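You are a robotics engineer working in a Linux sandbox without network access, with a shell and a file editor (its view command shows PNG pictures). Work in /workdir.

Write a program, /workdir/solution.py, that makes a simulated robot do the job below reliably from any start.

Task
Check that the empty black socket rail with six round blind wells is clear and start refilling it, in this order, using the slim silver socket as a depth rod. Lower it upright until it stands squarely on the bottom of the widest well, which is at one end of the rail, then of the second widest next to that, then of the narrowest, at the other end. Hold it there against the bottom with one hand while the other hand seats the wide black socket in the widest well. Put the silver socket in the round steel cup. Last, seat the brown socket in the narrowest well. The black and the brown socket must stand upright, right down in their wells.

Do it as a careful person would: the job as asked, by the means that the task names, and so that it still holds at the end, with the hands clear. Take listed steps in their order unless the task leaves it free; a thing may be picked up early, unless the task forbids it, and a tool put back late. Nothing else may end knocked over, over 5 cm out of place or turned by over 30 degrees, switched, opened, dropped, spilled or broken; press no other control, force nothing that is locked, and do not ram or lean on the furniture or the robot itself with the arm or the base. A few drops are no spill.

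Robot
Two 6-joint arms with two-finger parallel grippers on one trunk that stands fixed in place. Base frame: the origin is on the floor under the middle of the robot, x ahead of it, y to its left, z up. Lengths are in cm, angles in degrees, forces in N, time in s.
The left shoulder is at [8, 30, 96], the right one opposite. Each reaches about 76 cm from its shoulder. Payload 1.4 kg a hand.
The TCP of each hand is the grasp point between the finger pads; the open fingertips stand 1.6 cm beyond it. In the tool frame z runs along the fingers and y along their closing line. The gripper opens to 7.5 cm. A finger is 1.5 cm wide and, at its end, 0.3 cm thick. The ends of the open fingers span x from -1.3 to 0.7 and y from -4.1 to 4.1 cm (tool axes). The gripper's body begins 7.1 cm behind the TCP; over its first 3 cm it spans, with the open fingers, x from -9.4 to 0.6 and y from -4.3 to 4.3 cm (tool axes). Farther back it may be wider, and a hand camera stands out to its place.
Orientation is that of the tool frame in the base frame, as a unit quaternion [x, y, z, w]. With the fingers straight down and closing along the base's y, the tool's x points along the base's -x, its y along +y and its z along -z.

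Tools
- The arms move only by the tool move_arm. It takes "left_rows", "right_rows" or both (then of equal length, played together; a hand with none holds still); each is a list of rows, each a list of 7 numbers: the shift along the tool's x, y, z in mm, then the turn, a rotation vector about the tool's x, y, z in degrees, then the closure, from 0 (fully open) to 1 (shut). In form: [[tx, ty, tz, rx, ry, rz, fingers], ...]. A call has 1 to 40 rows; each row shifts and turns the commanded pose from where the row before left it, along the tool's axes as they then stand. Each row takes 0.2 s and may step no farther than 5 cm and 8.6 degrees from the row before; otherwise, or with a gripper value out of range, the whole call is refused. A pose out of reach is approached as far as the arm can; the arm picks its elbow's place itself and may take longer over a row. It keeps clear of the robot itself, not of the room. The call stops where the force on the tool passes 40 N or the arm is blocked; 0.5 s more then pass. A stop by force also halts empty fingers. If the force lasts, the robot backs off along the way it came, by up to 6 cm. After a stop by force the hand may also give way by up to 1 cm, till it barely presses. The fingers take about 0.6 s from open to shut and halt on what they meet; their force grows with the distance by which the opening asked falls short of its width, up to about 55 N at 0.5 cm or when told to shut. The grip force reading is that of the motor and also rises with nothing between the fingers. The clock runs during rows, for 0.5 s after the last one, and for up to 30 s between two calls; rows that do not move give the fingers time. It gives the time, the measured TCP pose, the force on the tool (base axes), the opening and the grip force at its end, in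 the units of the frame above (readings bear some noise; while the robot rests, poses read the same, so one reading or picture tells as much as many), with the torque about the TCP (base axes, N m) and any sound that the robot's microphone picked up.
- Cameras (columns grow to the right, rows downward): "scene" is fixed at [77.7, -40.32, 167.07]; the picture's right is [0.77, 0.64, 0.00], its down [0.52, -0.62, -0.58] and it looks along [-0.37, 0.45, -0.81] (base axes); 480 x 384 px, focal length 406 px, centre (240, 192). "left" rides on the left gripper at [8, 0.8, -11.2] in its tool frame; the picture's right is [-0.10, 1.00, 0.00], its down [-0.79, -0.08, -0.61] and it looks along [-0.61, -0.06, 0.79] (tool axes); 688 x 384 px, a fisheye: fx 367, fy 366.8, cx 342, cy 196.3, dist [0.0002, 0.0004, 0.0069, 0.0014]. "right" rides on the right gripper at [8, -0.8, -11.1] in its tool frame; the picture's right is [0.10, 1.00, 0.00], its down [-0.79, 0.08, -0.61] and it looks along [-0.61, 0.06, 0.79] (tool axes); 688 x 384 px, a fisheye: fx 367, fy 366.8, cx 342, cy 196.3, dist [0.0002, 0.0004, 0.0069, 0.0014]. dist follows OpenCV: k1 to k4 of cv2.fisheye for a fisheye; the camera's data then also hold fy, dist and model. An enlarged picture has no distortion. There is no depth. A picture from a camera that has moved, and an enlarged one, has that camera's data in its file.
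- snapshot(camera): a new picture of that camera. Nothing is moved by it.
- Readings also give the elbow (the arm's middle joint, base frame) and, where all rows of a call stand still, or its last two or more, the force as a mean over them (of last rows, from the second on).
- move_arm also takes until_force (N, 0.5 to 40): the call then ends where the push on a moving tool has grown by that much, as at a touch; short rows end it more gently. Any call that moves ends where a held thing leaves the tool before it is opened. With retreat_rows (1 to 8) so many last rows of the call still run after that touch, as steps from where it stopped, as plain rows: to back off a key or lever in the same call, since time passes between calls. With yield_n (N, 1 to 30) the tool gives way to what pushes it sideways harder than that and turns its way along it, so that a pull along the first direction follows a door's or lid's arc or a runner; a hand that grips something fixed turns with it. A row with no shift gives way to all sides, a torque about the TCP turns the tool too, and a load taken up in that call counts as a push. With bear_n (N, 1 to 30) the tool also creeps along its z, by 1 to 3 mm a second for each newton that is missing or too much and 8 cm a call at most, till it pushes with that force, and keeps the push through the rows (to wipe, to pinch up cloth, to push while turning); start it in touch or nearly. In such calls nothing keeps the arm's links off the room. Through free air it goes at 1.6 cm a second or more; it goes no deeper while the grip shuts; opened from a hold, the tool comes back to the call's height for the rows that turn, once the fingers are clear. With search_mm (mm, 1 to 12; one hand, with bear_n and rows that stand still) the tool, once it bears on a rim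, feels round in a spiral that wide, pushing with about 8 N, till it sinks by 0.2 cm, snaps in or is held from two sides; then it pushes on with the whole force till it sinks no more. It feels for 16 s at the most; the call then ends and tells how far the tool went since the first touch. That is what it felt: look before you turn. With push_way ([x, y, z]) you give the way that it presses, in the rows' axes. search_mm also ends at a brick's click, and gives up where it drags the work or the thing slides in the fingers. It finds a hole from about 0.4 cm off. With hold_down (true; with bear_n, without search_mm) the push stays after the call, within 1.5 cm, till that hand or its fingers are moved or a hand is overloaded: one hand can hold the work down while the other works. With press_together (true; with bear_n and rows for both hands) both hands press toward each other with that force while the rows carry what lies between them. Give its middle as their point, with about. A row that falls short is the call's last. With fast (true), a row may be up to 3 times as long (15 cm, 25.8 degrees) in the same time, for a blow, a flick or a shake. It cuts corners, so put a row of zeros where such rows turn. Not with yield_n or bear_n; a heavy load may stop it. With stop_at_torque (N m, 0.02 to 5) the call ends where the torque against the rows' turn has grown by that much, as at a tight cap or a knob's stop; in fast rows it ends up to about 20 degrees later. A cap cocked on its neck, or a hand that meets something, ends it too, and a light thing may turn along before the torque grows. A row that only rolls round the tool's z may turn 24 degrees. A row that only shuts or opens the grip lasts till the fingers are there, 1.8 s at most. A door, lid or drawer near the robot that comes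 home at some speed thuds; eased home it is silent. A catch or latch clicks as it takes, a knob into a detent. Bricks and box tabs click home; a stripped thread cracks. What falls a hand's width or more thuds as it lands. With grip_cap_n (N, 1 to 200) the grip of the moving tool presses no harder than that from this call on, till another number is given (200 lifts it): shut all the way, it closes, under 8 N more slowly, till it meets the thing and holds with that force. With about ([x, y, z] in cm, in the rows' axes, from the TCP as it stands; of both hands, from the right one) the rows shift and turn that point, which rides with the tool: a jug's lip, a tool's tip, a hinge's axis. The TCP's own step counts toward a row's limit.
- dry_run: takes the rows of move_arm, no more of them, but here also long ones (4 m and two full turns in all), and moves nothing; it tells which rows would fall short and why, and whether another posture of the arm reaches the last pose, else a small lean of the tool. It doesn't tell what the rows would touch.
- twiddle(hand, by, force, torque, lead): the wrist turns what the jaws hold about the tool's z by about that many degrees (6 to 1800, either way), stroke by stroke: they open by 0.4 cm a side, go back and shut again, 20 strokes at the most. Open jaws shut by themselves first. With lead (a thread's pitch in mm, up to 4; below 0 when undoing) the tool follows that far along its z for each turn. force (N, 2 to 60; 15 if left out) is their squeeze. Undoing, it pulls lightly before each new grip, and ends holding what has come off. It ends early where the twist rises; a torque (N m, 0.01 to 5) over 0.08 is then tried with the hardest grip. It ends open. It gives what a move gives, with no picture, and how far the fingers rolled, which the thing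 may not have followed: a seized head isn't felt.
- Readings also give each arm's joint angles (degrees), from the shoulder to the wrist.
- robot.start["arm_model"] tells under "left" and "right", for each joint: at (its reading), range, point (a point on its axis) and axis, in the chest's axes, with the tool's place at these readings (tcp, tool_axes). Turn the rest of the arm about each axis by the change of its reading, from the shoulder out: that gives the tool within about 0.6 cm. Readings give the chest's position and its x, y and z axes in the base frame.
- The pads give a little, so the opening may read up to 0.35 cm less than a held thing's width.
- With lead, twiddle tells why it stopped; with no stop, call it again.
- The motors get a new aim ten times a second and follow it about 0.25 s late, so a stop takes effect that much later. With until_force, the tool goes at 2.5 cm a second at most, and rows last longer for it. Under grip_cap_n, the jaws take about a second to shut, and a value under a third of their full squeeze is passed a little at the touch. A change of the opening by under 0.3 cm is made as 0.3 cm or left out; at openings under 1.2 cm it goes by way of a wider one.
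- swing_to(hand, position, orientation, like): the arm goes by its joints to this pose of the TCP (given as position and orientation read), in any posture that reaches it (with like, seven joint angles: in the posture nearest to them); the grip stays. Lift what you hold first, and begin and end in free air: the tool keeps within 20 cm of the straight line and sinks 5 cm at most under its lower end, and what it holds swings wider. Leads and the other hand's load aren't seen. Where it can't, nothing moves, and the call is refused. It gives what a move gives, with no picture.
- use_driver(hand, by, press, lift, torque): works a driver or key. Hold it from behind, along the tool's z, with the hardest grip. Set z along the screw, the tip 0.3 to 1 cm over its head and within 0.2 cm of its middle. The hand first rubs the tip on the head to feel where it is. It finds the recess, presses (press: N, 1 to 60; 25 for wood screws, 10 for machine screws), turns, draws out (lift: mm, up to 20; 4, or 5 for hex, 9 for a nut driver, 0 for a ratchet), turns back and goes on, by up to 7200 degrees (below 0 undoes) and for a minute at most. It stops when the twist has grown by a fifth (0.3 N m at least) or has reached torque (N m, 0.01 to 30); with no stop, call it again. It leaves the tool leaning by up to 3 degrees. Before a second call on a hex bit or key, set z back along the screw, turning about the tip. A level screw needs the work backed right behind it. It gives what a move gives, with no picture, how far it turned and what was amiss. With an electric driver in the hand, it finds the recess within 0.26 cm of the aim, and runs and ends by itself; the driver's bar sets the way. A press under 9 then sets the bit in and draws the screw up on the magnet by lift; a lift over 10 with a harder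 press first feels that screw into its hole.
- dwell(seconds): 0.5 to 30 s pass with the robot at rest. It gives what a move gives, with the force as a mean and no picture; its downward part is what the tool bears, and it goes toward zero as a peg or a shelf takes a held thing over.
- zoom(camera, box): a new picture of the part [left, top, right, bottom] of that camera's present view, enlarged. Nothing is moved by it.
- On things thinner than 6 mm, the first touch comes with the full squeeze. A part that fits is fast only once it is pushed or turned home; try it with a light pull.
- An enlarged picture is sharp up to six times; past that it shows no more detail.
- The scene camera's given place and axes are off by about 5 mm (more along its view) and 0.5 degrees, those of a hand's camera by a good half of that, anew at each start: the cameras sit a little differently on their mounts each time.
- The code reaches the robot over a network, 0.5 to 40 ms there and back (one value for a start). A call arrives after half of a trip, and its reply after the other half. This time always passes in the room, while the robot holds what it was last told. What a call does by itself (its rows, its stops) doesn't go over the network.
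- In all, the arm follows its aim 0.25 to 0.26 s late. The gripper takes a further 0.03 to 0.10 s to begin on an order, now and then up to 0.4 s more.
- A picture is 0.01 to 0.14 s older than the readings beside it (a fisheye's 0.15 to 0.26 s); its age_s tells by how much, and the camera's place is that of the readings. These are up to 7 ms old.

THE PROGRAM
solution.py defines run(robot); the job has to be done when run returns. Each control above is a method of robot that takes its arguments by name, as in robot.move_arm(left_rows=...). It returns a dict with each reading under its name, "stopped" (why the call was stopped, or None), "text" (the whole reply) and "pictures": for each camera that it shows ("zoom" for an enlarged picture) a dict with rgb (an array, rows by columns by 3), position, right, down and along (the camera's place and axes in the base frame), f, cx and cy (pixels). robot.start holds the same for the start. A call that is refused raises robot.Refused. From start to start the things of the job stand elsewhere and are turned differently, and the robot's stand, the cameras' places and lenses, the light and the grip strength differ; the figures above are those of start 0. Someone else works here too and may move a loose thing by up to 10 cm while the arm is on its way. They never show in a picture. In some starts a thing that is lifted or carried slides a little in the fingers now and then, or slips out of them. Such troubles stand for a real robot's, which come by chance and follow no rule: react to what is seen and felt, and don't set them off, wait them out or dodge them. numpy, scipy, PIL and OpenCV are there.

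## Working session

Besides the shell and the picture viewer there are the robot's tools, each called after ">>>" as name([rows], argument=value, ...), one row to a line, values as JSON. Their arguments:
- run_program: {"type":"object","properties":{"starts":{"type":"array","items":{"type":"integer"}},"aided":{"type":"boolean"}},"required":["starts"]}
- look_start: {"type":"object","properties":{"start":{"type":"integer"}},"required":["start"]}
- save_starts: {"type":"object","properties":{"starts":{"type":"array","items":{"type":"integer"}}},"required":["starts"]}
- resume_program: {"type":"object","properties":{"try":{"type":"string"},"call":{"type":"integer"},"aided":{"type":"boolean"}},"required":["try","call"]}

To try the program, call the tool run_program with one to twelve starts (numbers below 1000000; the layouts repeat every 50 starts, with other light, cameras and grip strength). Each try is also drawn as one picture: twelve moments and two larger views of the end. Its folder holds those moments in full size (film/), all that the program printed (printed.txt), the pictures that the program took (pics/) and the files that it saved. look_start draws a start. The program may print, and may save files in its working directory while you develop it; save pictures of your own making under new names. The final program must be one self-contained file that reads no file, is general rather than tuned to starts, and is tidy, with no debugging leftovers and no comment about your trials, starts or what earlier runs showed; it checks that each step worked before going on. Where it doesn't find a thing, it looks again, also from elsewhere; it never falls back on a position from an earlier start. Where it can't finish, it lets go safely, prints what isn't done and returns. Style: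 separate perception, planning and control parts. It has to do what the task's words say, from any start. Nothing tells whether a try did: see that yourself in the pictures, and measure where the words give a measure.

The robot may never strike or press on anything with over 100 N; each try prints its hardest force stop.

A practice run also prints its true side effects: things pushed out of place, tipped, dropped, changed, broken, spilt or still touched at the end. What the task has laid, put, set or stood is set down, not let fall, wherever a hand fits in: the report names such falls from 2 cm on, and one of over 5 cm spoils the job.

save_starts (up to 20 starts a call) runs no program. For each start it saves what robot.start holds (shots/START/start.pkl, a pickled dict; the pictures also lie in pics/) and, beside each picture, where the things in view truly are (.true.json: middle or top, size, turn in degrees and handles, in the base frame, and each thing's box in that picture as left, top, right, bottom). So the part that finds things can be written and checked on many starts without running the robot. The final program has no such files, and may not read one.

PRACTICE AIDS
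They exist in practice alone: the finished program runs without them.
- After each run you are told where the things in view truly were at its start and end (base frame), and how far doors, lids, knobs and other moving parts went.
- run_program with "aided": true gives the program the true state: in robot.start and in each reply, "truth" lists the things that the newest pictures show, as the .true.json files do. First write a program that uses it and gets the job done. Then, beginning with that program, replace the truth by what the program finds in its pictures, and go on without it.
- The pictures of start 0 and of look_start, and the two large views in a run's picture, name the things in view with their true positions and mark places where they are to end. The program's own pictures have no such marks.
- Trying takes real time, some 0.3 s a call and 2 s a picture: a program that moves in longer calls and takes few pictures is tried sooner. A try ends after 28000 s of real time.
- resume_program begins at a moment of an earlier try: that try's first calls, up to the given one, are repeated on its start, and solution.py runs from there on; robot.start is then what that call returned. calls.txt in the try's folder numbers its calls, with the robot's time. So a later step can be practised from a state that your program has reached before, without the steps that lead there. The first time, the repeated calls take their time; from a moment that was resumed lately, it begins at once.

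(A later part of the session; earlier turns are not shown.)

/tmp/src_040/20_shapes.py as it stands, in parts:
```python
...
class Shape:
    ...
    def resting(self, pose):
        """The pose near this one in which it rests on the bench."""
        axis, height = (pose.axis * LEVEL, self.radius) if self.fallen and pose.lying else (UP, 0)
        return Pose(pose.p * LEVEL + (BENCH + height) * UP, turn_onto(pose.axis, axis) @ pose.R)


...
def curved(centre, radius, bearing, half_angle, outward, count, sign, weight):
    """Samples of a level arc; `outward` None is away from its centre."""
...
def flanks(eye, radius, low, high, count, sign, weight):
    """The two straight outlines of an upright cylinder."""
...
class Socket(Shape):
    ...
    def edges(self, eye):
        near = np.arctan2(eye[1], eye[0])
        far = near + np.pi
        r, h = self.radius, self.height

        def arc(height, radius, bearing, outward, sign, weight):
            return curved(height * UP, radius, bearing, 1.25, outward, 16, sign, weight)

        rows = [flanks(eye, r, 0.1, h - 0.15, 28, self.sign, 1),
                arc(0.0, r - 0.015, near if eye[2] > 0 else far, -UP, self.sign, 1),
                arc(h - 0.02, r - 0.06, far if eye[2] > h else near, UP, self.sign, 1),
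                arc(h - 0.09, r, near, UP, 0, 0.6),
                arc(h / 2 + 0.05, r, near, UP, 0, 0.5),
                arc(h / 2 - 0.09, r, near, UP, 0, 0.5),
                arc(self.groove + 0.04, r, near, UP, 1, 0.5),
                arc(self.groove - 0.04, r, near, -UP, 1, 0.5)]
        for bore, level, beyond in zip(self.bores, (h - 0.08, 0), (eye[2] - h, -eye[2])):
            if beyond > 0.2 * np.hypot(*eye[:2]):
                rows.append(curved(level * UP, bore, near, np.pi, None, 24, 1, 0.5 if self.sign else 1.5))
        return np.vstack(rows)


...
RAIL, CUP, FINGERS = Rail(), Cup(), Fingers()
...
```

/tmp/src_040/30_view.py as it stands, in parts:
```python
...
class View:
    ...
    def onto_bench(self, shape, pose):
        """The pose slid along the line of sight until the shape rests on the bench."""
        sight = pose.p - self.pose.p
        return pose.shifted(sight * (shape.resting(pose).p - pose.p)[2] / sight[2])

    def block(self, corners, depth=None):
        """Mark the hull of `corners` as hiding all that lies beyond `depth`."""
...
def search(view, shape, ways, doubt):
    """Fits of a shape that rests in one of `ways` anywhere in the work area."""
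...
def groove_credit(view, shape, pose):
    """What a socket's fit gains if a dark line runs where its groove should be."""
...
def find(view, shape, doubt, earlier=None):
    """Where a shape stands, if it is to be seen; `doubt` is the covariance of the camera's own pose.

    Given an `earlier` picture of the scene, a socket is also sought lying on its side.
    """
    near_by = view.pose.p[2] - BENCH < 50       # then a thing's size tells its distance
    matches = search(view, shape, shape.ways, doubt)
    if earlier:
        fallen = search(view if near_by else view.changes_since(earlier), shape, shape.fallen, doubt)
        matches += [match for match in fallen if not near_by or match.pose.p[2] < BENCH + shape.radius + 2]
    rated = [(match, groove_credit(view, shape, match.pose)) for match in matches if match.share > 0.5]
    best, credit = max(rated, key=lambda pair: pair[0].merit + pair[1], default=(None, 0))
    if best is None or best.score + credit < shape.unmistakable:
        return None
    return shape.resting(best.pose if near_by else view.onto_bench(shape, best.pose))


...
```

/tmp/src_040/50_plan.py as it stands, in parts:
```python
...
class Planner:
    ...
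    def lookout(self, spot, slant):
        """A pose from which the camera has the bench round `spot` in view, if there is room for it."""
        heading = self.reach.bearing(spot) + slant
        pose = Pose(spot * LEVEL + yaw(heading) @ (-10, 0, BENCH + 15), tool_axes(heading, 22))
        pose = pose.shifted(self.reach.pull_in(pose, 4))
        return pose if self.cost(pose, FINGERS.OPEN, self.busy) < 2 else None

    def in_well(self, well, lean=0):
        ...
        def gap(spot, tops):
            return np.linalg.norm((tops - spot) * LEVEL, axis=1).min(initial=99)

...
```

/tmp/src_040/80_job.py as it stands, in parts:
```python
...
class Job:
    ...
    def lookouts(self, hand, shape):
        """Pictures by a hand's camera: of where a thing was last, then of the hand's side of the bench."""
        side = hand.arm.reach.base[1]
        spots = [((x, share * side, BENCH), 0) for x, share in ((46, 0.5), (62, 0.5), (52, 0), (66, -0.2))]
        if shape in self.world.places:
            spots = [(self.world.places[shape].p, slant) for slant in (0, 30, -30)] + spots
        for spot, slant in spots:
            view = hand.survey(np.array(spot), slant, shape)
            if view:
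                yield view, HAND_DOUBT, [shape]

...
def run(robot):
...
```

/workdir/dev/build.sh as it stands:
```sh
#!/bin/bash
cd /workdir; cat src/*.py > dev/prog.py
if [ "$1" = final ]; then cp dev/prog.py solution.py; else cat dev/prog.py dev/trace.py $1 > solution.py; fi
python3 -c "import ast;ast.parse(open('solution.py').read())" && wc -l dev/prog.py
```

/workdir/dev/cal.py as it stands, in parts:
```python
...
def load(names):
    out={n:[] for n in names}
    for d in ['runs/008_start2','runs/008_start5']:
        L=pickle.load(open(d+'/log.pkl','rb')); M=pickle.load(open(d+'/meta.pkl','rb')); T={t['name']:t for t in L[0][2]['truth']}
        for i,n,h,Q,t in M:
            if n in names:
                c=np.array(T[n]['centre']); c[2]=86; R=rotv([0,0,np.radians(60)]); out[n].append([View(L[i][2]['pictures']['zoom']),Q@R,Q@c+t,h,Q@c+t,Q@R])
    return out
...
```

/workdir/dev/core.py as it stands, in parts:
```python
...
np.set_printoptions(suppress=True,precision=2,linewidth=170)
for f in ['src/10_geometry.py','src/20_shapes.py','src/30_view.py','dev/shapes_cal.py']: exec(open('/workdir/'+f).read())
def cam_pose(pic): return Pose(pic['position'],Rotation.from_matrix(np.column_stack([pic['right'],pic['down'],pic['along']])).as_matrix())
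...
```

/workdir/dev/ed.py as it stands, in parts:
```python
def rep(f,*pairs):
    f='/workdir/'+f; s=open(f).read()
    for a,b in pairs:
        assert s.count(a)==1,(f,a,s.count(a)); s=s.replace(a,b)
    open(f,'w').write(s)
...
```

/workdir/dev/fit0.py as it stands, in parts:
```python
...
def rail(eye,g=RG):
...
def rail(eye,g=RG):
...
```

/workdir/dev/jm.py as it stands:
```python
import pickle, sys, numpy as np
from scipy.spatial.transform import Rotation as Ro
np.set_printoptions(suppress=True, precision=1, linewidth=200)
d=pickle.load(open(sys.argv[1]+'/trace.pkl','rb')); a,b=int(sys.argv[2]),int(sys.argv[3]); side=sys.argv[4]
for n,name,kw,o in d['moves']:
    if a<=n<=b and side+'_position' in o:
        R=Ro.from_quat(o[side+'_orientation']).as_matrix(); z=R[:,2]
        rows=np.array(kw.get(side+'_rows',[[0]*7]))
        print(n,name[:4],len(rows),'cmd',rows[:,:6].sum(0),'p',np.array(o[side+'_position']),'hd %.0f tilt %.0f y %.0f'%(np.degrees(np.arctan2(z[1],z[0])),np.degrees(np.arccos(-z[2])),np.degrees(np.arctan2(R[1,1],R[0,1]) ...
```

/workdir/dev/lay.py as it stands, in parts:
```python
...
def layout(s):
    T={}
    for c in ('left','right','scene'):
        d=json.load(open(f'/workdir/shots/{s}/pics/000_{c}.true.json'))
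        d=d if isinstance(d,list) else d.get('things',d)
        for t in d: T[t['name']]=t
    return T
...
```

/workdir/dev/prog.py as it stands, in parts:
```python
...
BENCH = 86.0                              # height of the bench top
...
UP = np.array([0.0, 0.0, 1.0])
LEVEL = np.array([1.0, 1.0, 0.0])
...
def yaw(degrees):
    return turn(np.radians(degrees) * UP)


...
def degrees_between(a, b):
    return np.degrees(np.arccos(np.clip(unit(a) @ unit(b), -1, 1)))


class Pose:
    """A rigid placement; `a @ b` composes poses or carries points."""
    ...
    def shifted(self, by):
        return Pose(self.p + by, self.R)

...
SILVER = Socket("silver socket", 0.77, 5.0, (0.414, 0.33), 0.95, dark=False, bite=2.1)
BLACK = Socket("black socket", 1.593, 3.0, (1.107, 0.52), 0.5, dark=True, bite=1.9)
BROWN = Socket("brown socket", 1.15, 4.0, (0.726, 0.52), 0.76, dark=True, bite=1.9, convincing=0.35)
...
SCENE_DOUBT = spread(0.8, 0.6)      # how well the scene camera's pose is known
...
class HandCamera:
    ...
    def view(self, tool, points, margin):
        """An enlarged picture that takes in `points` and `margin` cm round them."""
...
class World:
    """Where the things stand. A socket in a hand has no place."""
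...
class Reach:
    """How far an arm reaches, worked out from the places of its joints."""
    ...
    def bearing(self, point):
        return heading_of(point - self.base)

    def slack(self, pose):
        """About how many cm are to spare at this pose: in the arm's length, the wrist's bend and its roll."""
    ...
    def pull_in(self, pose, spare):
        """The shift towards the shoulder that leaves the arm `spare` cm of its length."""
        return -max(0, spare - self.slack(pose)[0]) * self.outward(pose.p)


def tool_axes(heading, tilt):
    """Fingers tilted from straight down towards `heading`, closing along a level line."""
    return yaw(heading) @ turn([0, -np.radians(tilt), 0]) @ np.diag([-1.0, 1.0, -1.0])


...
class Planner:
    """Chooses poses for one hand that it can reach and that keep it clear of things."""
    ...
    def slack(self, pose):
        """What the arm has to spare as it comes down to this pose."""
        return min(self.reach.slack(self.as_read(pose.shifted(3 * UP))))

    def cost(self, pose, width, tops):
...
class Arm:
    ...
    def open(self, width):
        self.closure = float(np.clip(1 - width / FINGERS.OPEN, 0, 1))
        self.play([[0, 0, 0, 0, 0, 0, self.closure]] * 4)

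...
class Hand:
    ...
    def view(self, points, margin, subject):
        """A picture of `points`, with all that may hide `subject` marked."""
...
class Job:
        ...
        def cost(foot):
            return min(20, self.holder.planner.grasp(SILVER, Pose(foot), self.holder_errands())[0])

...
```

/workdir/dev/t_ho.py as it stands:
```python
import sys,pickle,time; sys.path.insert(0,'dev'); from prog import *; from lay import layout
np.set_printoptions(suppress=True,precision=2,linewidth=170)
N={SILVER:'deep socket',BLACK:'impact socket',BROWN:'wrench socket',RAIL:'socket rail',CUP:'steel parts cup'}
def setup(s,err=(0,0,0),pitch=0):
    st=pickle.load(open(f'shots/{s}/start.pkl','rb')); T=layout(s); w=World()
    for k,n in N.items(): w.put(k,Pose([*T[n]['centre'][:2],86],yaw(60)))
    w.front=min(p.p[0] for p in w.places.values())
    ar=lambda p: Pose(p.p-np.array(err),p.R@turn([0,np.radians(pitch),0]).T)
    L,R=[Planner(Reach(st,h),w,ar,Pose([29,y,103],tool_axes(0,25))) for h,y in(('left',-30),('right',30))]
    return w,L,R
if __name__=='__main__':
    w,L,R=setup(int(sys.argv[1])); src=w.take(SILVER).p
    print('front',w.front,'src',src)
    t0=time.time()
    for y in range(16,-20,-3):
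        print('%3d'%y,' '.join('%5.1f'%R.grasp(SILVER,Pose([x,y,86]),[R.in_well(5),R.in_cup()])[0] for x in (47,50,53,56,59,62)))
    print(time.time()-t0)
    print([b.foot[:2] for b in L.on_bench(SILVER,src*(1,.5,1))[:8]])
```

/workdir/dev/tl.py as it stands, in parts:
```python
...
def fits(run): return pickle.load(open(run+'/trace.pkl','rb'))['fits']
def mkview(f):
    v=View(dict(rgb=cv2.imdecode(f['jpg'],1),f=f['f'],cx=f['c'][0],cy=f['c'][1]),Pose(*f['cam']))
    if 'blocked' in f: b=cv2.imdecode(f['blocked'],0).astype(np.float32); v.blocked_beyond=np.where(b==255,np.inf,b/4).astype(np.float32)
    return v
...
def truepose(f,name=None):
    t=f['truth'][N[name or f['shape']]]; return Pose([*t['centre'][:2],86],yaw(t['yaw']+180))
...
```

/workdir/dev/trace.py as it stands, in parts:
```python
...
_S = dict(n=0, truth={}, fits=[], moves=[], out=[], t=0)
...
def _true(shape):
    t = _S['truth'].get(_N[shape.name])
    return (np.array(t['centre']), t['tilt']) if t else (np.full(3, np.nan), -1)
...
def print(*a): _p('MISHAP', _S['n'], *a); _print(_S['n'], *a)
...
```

View /workdir/dev/a.png

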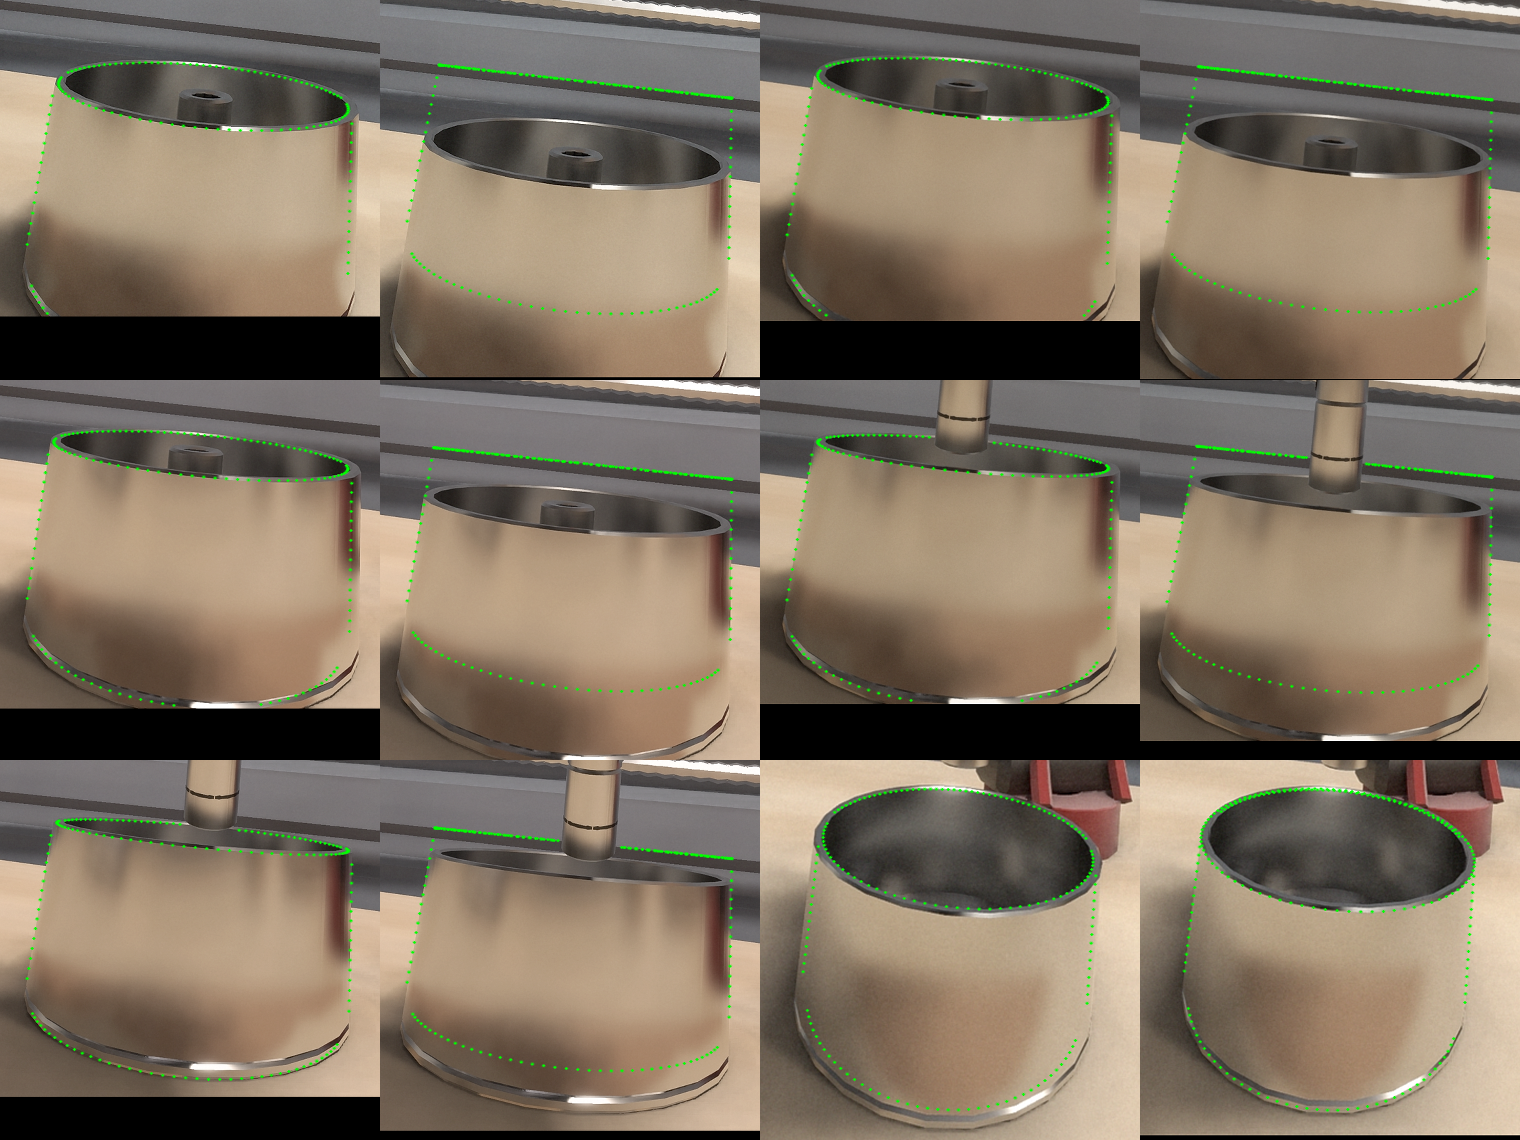

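```bash
cd /workdir; cat > dev/t_look.py <<'EOF'
import sys; sys.path.insert(0,'dev')
from t_ho import *
for s in (47,0,12):
    st=pickle.load(open(f'shots/{s}/start.pkl','rb')); w=World()
    for h,y in(('left',-30),('right',30)):
        P=Planner(Reach(st,h),w,lambda p:p,Pose([29,y,103],tool_axes(0,25))); side=P.reach.base[1]
        for x,share in ((46, 0.5), (62, 0.5), (52, 0), (66, -0.2),(74,.8),(74,.2)):
            spot=np.array((x,share*side,BENCH)); heading=P.reach.bearing(spot)
            pose = Pose(spot * LEVEL + yaw(heading) @ (-10, 0, BENCH + 15), tool_axes(heading, 22))
            pose = pose.shifted(P.reach.pull_in(pose, 4))
            print(s,h,spot,pose.p,np.array(P.reach.slack(pose.shifted(3*UP))),'cost %.2f'%P.cost(pose,7.5,P.busy))
EOF
python3 dev/t_look.py; sed -n 1,12p runs/042_start47/trace.txt | cut -c1-150; python3 dev/jm.py runs/042_start47 19 27 left | cut -c1-200
```

```text
47 left [46. 15. 86.] [ 36.64  18.51 101.  ] [10.59  4.01 28.25] cost 0.00
47 left [62. 15. 86.] [ 49.84  18.26 101.  ] [ 1.64  0.98 28.25] cost 1.48
47 left [52.  0. 86.] [ 43.52   5.53 101.  ] [ 2.1   1.35 28.25] cost 1.02
47 left [66. -6. 86.] [ 46.46   5.73 101.  ] [ 0.25 -0.97 28.25] cost inf
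47 left [74. 24. 86.] [ 52.79  25.87 101.  ] [ 0.42 -0.58 28.25] cost inf
47 left [74.  6. 86.] [ 50.73  14.21 101.  ] [ 0.05 -1.71 28.25] cost inf
47 right [ 46. -15.  86.] [ 36.64 -18.51 101.  ] [10.59  4.01 28.25] cost 0.00
47 right [ 62. -15.  86.] [ 49.84 -18.26 101.  ] [ 1.64  0.98 28.25] cost 1.48
47 right [52. -0. 86.] [ 43.52  -5.53 101.  ] [ 2.1   1.35 28.25] cost 1.03
47 right [66.  6. 86.] [ 46.46  -5.73 101.  ] [ 0.25 -0.97 28.25] cost inf
47 right [ 74. -24.  86.] [ 52.79 -25.87 101.  ] [ 0.42 -0.58 28.25] cost inf
47 right [74. -6. 86.] [ 50.73 -14.21 101.  ] [ 0.05 -1.71 28.25] cost inf
0 left [46.   14.98 86.  ] [ 36.64  18.49 101.  ] [10.57  4.01 28.25] cost 0.00
0 left [62.   14.98 86.  ] [ 49.83  18.24 101.  ] [ 1.64  0.97 28.25] cost 1.49
0 left [52.  0. 86.] [ 43.52   5.53 101.  ] [ 2.1   1.35 28.25] cost 1.03
0 left [66.   -5.99 86.  ] [ 46.45   5.72 101.  ] [ 0.25 -0.97 28.25] cost inf
0 left [74.   23.98 86.  ] [ 52.76  25.85 101.  ] [ 0.42 -0.59 28.25] cost inf
0 left [74.    5.99 86.  ] [ 50.71  14.2  101.  ] [ 0.05 -1.72 28.25] cost inf
0 right [ 46.   -15.02  86.  ] [ 36.64 -18.53 101.  ] [10.55  4.01 28.25] cost 0.00
0 right [ 62.   -15.02  86.  ] [ 49.81 -18.28 101.  ] [ 1.64  0.97 28.25] cost 1.49
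0 right [52. -0. 86.] [ 43.49  -5.56 101.  ] [ 2.09  1.34 28.25] cost 1.03
0 right [66.    6.01 86.  ] [ 46.42  -5.75 101.  ] [ 0.24 -0.99 28.25] cost inf
0 right [ 74.   -24.02  86.  ] [ 52.75 -25.9  101.  ] [ 0.41 -0.6  28.25] cost inf
0 right [74.   -6.01 86.  ] [ 50.69 -14.24 101.  ] [ 0.05 -1.75 28.25] cost inf
12 left [46. 15. 86.] [ 36.64  18.51 101.  ] [10.58  4.01 28.25] cost 0.00
12 left [62. 15. 86.] [ 49.84  18.26 101.  ] [ 1.64  0.98 28.25] cost 1.49
12 left [52.  0. 86.] [ 43.52   5.53 101.  ] [ 2.1   1.35 28.25] cost 1.03
12 left [66. -6. 86.] [ 46.46   5.73 101.  ] [ 0.25 -0.97 28.25] cost inf
12 left [74. 24. 86.] [ 52.79  25.87 101.  ] [ 0.42 -0.59 28.25] cost inf
12 left [74.  6. 86.] [ 50.73  14.22 101.  ] [ 0.05 -1.72 28.25] cost inf
12 right [ 46. -15.  86.] [ 36.64 -18.51 101.  ] [10.61  4.02 28.25] cost 0.00
12 right [ 62. -15.  86.] [ 49.87 -18.25 101.  ] [ 1.65  0.98 28.25] cost 1.48
12 right [52. -0. 86.] [ 43.54  -5.52 101.  ] [ 2.1   1.35 28.25] cost 1.02
12 right [66.  6. 86.] [ 46.48  -5.72 101.  ] [ 0.25 -0.96 28.25] cost inf
12 right [ 74. -24.  86.] [ 52.81 -25.87 101.  ] [ 0.42 -0.57 28.25] cost inf
12 right [74. -6. 86.] [ 50.75 -14.21 101.  ] [ 0.06 -1.68 28.25] cost inf
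  mount left 1.00 [0.13 0.18 0.01]
  mount right 0.63 [-0.03  0.02 -0.02]
   19 find socket rail (array([67.85, 11.26, 86.  ]), array([ 0., -0.,  1.])) true [68.  10.  87.1] 0 -120.0 sc 0.79 sh 1.00 next 0.54
   19 find steel cup None true [ 75.6 -24.3  88.5] 0 18.0 sc 0.24 sh 1.00 next 0.14
   19 find black socket (array([62.16, 24.76, 87.5 ]), array([-0., -0.,  1.])) true [62.4 23.3 87.5] 0 94.0 sc 0.71 sh 1.00 next 0.40
   19 find brown socket (array([56.84, -3.44, 88.  ]), array([-0., -0.,  1.])) true [56.9 -4.6 88. ] 0 -94.0 sc 0.73 sh 1.00 next 0.37
   19 find silver socket (array([52.89, 14.38, 88.5 ]), array([-0., -0.,  1.])) true [53.1 13.1 88.5] 0 122.0 sc 0.71 sh 1.00 next 0.40
   22 sight l socket sc 0.86 sh 0.88 ppc  19 tipz 100.14 d [-0.35  1.79  0.39] [-0.4 -0.4 -0.6] err [-0.35  1.79  0.39] [ 0.4 -0.5  0.5] 
   23 find steel cup None true [ 75.6 -24.3  88.5] 0 18.0 sc 0.28 sh 0.97 next 0.26
   27 sight r socket sc 0.22 sh 0.97 ppc  15 tipz 99.79 d [0. 0. 0.] [0. 0. 0.] err [0. 0. 0.] [0. 0. 0.] 
   28 find steel cup None true [ 75.6 -24.3  88.5] 0 18.0 sc 0.20 sh 1.00 next 0.22
   31 sight r socket sc 0.93 sh 0.53 ppc  26 tipz 99.78 d [-0.71  0.93 -0.29] [-0.9  4.1 -1.2] err [-0.71  0.93 -0.29] [0.2 4.2 1.2] 
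20 move 10 cmd [ -73.  -104.7   56.3    8.3    3.8   19. ] p [ 36.   18.7 100.9] hd -20 tilt 22 y 70 J [20.7  0.6  0.  97.6 60.3 90.2  0.6] F [-3.3  0.7 -2.4] 
21 move 4 cmd [0. 0. 0. 0. 0. 0.] p [ 36.   18.7 100.9] hd -20 tilt 22 y 70 J [20.7  0.6  0.  97.5 60.3 90.2  0.6] F [-3.4  3.1 -2.3] 
24 move 8 cmd [ 71.8  78.1 -49.2  -8.4  -3.  -19. ] p [ 29.9  27.7 103. ] hd 0 tilt 25 y 90 J [  6.4 -19.6   0.  110.3  64.1  92.7   5.6] F [0.9 0.  0.7] 
25 move 1 cmd [0 0 0 0 0 0] p [ 29.9  27.7 102.9] hd 0 tilt 25 y 90 J [  6.3 -19.6   0.  110.3  64.1  92.7   5.6] F [ 1.3 -0.2  1.7] 
26 move 1 cmd [0 0 0 0 0 0] p [ 29.9  27.7 102.9] hd 0 tilt 25 y 90 J [  6.3 -19.6   0.  110.3  64.1  92.7   5.6] F [ 1.5 -0.2  1. ] 
```

```bash
cd /workdir; cat > /tmp/e1.py <<'EOF'
import sys; sys.path.insert(0,'dev')
from ed import rep
rep('src/20_shapes.py',
("""        near = np.arctan2(eye[1], eye[0])
        return np.vstack([curved(4.91 * UP, 4.99, near + np.pi, 1.45, None, 50, 1, 1),
                          curved(4.96 * UP, 4.844, near, 1.5, None, 50, 1, 1),
                          curved(0.03 * UP, 4.79, near, 1.1, -UP, 40, 0, 0.5),
                          flanks(eye, 4.96, 0.4, 4.7, 16, 0, 0.7)])
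""",
"""        near = np.arctan2(eye[1], eye[0])
        if degrees_between(eye, UP) < 40:      # seen from above, its floor and rim may glare
            rim = [curved(4.96 * UP, 4.8, near + np.pi, 1.45, None, 50, 1, 1),
                   curved(4.96 * UP, 4.96, near, np.pi, None, 100, 0, 1)]
        else:
            rim = [curved(4.91 * UP, 4.99, near + np.pi, 1.45, None, 50, 1, 1),
                   curved(4.96 * UP, 4.844, near, 1.5, None, 50, 1, 1)]
        return np.vstack(rim + [curved(0.03 * UP, 4.79, near, 1.1, -UP, 40, 0, 0.5),
                                flanks(eye, 4.96, 0.4, 4.7, 16, 0, 0.7)])
"""))
rep('src/30_view.py',
("""    rated = [(match, groove_credit(view, shape, match.pose)) for match in matches if match.share > 0.5]
""",
"""    rated = [(match, groove_credit(view, shape, match.pose)) for match in matches
             if match.share > 0.5 and match.pose.gap(shape.resting(match.pose))[1] < 12]
"""))
rep('src/50_plan.py',
("""        pose = pose.shifted(self.reach.pull_in(pose, 4))
        return pose if self.cost(pose, FINGERS.OPEN, self.busy) < 2 else None
""",
"""        poses = [pose.shifted(self.reach.pull_in(pose, spare)) for spare in (4, 7, 10)]
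        return next((pose for pose in poses if self.cost(pose, FINGERS.OPEN, self.busy) < 2), None)
"""))
rep('src/80_job.py',
("""        spots = [((x, share * side, BENCH), 0) for x, share in ((46, 0.5), (62, 0.5), (52, 0), (66, -0.2))]
""",
"""        spots = [((x, share * side, BENCH), 0)
                 for x, share in ((46, 0.5), (62, 0.5), (72, 0.85), (52, 0), (66, -0.2))]
"""))
EOF
python3 /tmp/e1.py; dev/build.sh; cat > dev/t_cup5.py <<'EOF'
from tl import *
import multiprocessing as mp
cv2.setNumThreads(1)
def job(run):
    f=[f for f in fits(run) if f['kind']=='survey']
    if not f: return None
    f=f[0]
    if 'steel parts cup' not in f['truth'] or f['cam'][0][2]<140: return None
    tp=truepose(f,'steel cup'); v=mkview(f); rail=find(v,RAIL,SCENE_DOUBT) if 0 else truepose(f,'socket rail'); v.block(rail@RAIL.corners,0)
    ms=[m for m in search(v,CUP,CUP.ways,SCENE_DOUBT) if m.share>.5]; b=max(ms,key=lambda m:m.merit)
    d=CUP.resting(v.onto_bench(CUP,b.pose)).p-tp.p
    return run[-12:],b.score,np.hypot(*d[:2]),degrees_between(v.pose.p-tp.p,UP),b.pose.lean
if __name__=='__main__':
    runs=[r[:-10] for r in sorted(glob.glob('/workdir/runs/*/trace.pkl'))]
    with mp.Pool(2) as p: R=[r for r in p.map(job,runs) if r]
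    A=np.array([r[1:] for r in R]); print(len(R))
    for q in (0,2,50,98,100): print(q,np.percentile(A,q,axis=0).round(2))
    for r in sorted(R,key=lambda r:r[1])[:6]: print(r)
    for r in sorted(R,key=lambda r:-r[2])[:4]: print(r)
EOF
cd dev; time python3 t_cup5.py
```

```text
1638 dev/prog.py
220
0 [ 0.59  0.07 14.25  0.03]
2 [ 0.6   0.21 14.89  0.11]
50 [ 0.71  0.78 35.36  0.53]
98 [ 0.87  1.97 55.38  1.29]
100 [ 0.93  2.33 57.44  1.9 ]
('038_start231', np.float64(0.5888002055090744), np.float64(0.37874675539700137), np.float64(16.963462501763075), np.float64(0.36114135124801455))
('034_start231', np.float64(0.589438031782238), np.float64(0.3824286068064596), np.float64(16.963462501763075), np.float64(0.33232287977976377))
('036_start274', np.float64(0.5912207946774838), np.float64(0.7748288616411418), np.float64(22.40938280342574), np.float64(0.3001480612984776))
('025_start114', np.float64(0.5974275136366929), np.float64(0.3986952150374069), np.float64(18.248134529153155), np.float64(0.40643773465276156))
('029_start168', np.float64(0.6023721468407275), np.float64(1.058012618648651), np.float64(28.163087976729503), np.float64(0.41177728471773273))
('027_start150', np.float64(0.6031069233514039), np.float64(0.9307227612206177), np.float64(33.036488626417096), np.float64(1.0300308375741827))
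('030_start182', np.float64(0.6382031015269046), np.float64(2.333672506079119), np.float64(32.219984652466046), np.float64(0.3034782931761179))
('039_start279', np.float64(0.612447691096498), np.float64(2.2456644575540845), np.float64(35.71024114355417), np.float64(0.5402220315023605))
('029_start171', np.float64(0.8222340435860447), np.float64(2.1723121244653023), np.float64(51.348631317308964), np.float64(1.056771222337783))
('027_start151', np.float64(0.8650470453764438), np.float64(2.1501870671430363), np.float64(53.25101207265699), np.float64(0.8070093516248501))
real	2m22.425s
user	4m25.809s
sys	0m7.080s
```

```bash
cd /workdir; cat dev/x23.py; cat dev/sum.sh; cat > dev/x24.py <<'EOF'

# harness: the scene camera misses one thing until a hand has found it
_find2 = find
def find(view, shape, *a, **k):
    if 'blind' not in _S:
        c = _S['truth']['steel parts cup']['centre']
        _S['blind'] = CUP if abs(c[0] - 75.6) + abs(c[1] + 24.3) < .3 else [CUP, RAIL, BLACK, BROWN, SILVER, CUP][int(round(c[0] * 10 + abs(c[1]) * 10)) % 6]
        print('blind to', _S['blind'].name)
    if shape is _S['blind'] and view.pose.p[2] > 140 and not _S.get('seen'): return None
    r = _find2(view, shape, *a, **k)
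    if r and shape is _S['blind'] and not _S.get('seen'): _S['seen'] = 1; print('hand found', shape.name, r.p, _true(shape)[0])
    return r
EOF
dev/build.sh dev/x24.py; python3 - <<'EOF'
import sys; sys.path.insert(0,'dev'); from lay import layout
for s in range(50):
    c=layout(s).get('steel parts cup',{}).get('centre')
    if c: print(s,['cup','rail','black','brown','silver','cup'][int(round(c[0]*10+abs(c[1])*10))%6],end='; ')
EOF
```

```text
_ho = Job.hand_over
def _hand_over(job):
    try: _ho(job)
    finally:
        h = job.holder
        _pk.dump(dict(places={s.name: (p.p, p.R) for s, p in job.world.places.items()}, clutter=job.world.clutter, front=job.world.front,
                      err=(h.arm.error.p, h.arm.error.R), other=(h.arm.other.pose.p, h.arm.other.pose.R)), open('world.pkl', 'wb'))
Job.hand_over = _hand_over
Job.TRIES = 2
#!/bin/bash
# short summary of runs
for r in "$@"; do echo "== $r"; grep -E "MISHAP|!!|FAIL|EXC|Error|END (sound|seat|put)" $r/trace.txt | sed -E 's/ (silver|black|brown) socket \[[^]]*\]//; s/  +/ /g' | cut -c1-150; done
1638 dev/prog.py
0 silver; 1 silver; 2 silver; 3 silver; 4 cup; 5 rail; 6 brown; 7 cup; 8 silver; 9 cup; 10 cup; 11 rail; 12 cup; 13 rail; 14 cup; 15 cup; 16 black; 17 cup; 18 silver; 19 cup; 20 rail; 21 cup; 22 black; 23 brown; 24 cup; 25 cup; 26 black; 27 silver; 28 silver; 29 silver; 30 cup; 31 silver; 32 rail; 33 rail; 34 silver; 35 rail; 36 brown; 37 brown; 38 silver; 39 cup; 40 brown; 41 cup; 42 silver; 43 cup; 44 brown; 45 cup; 46 brown; 47 brown; 48 cup; 49 rail; 
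```

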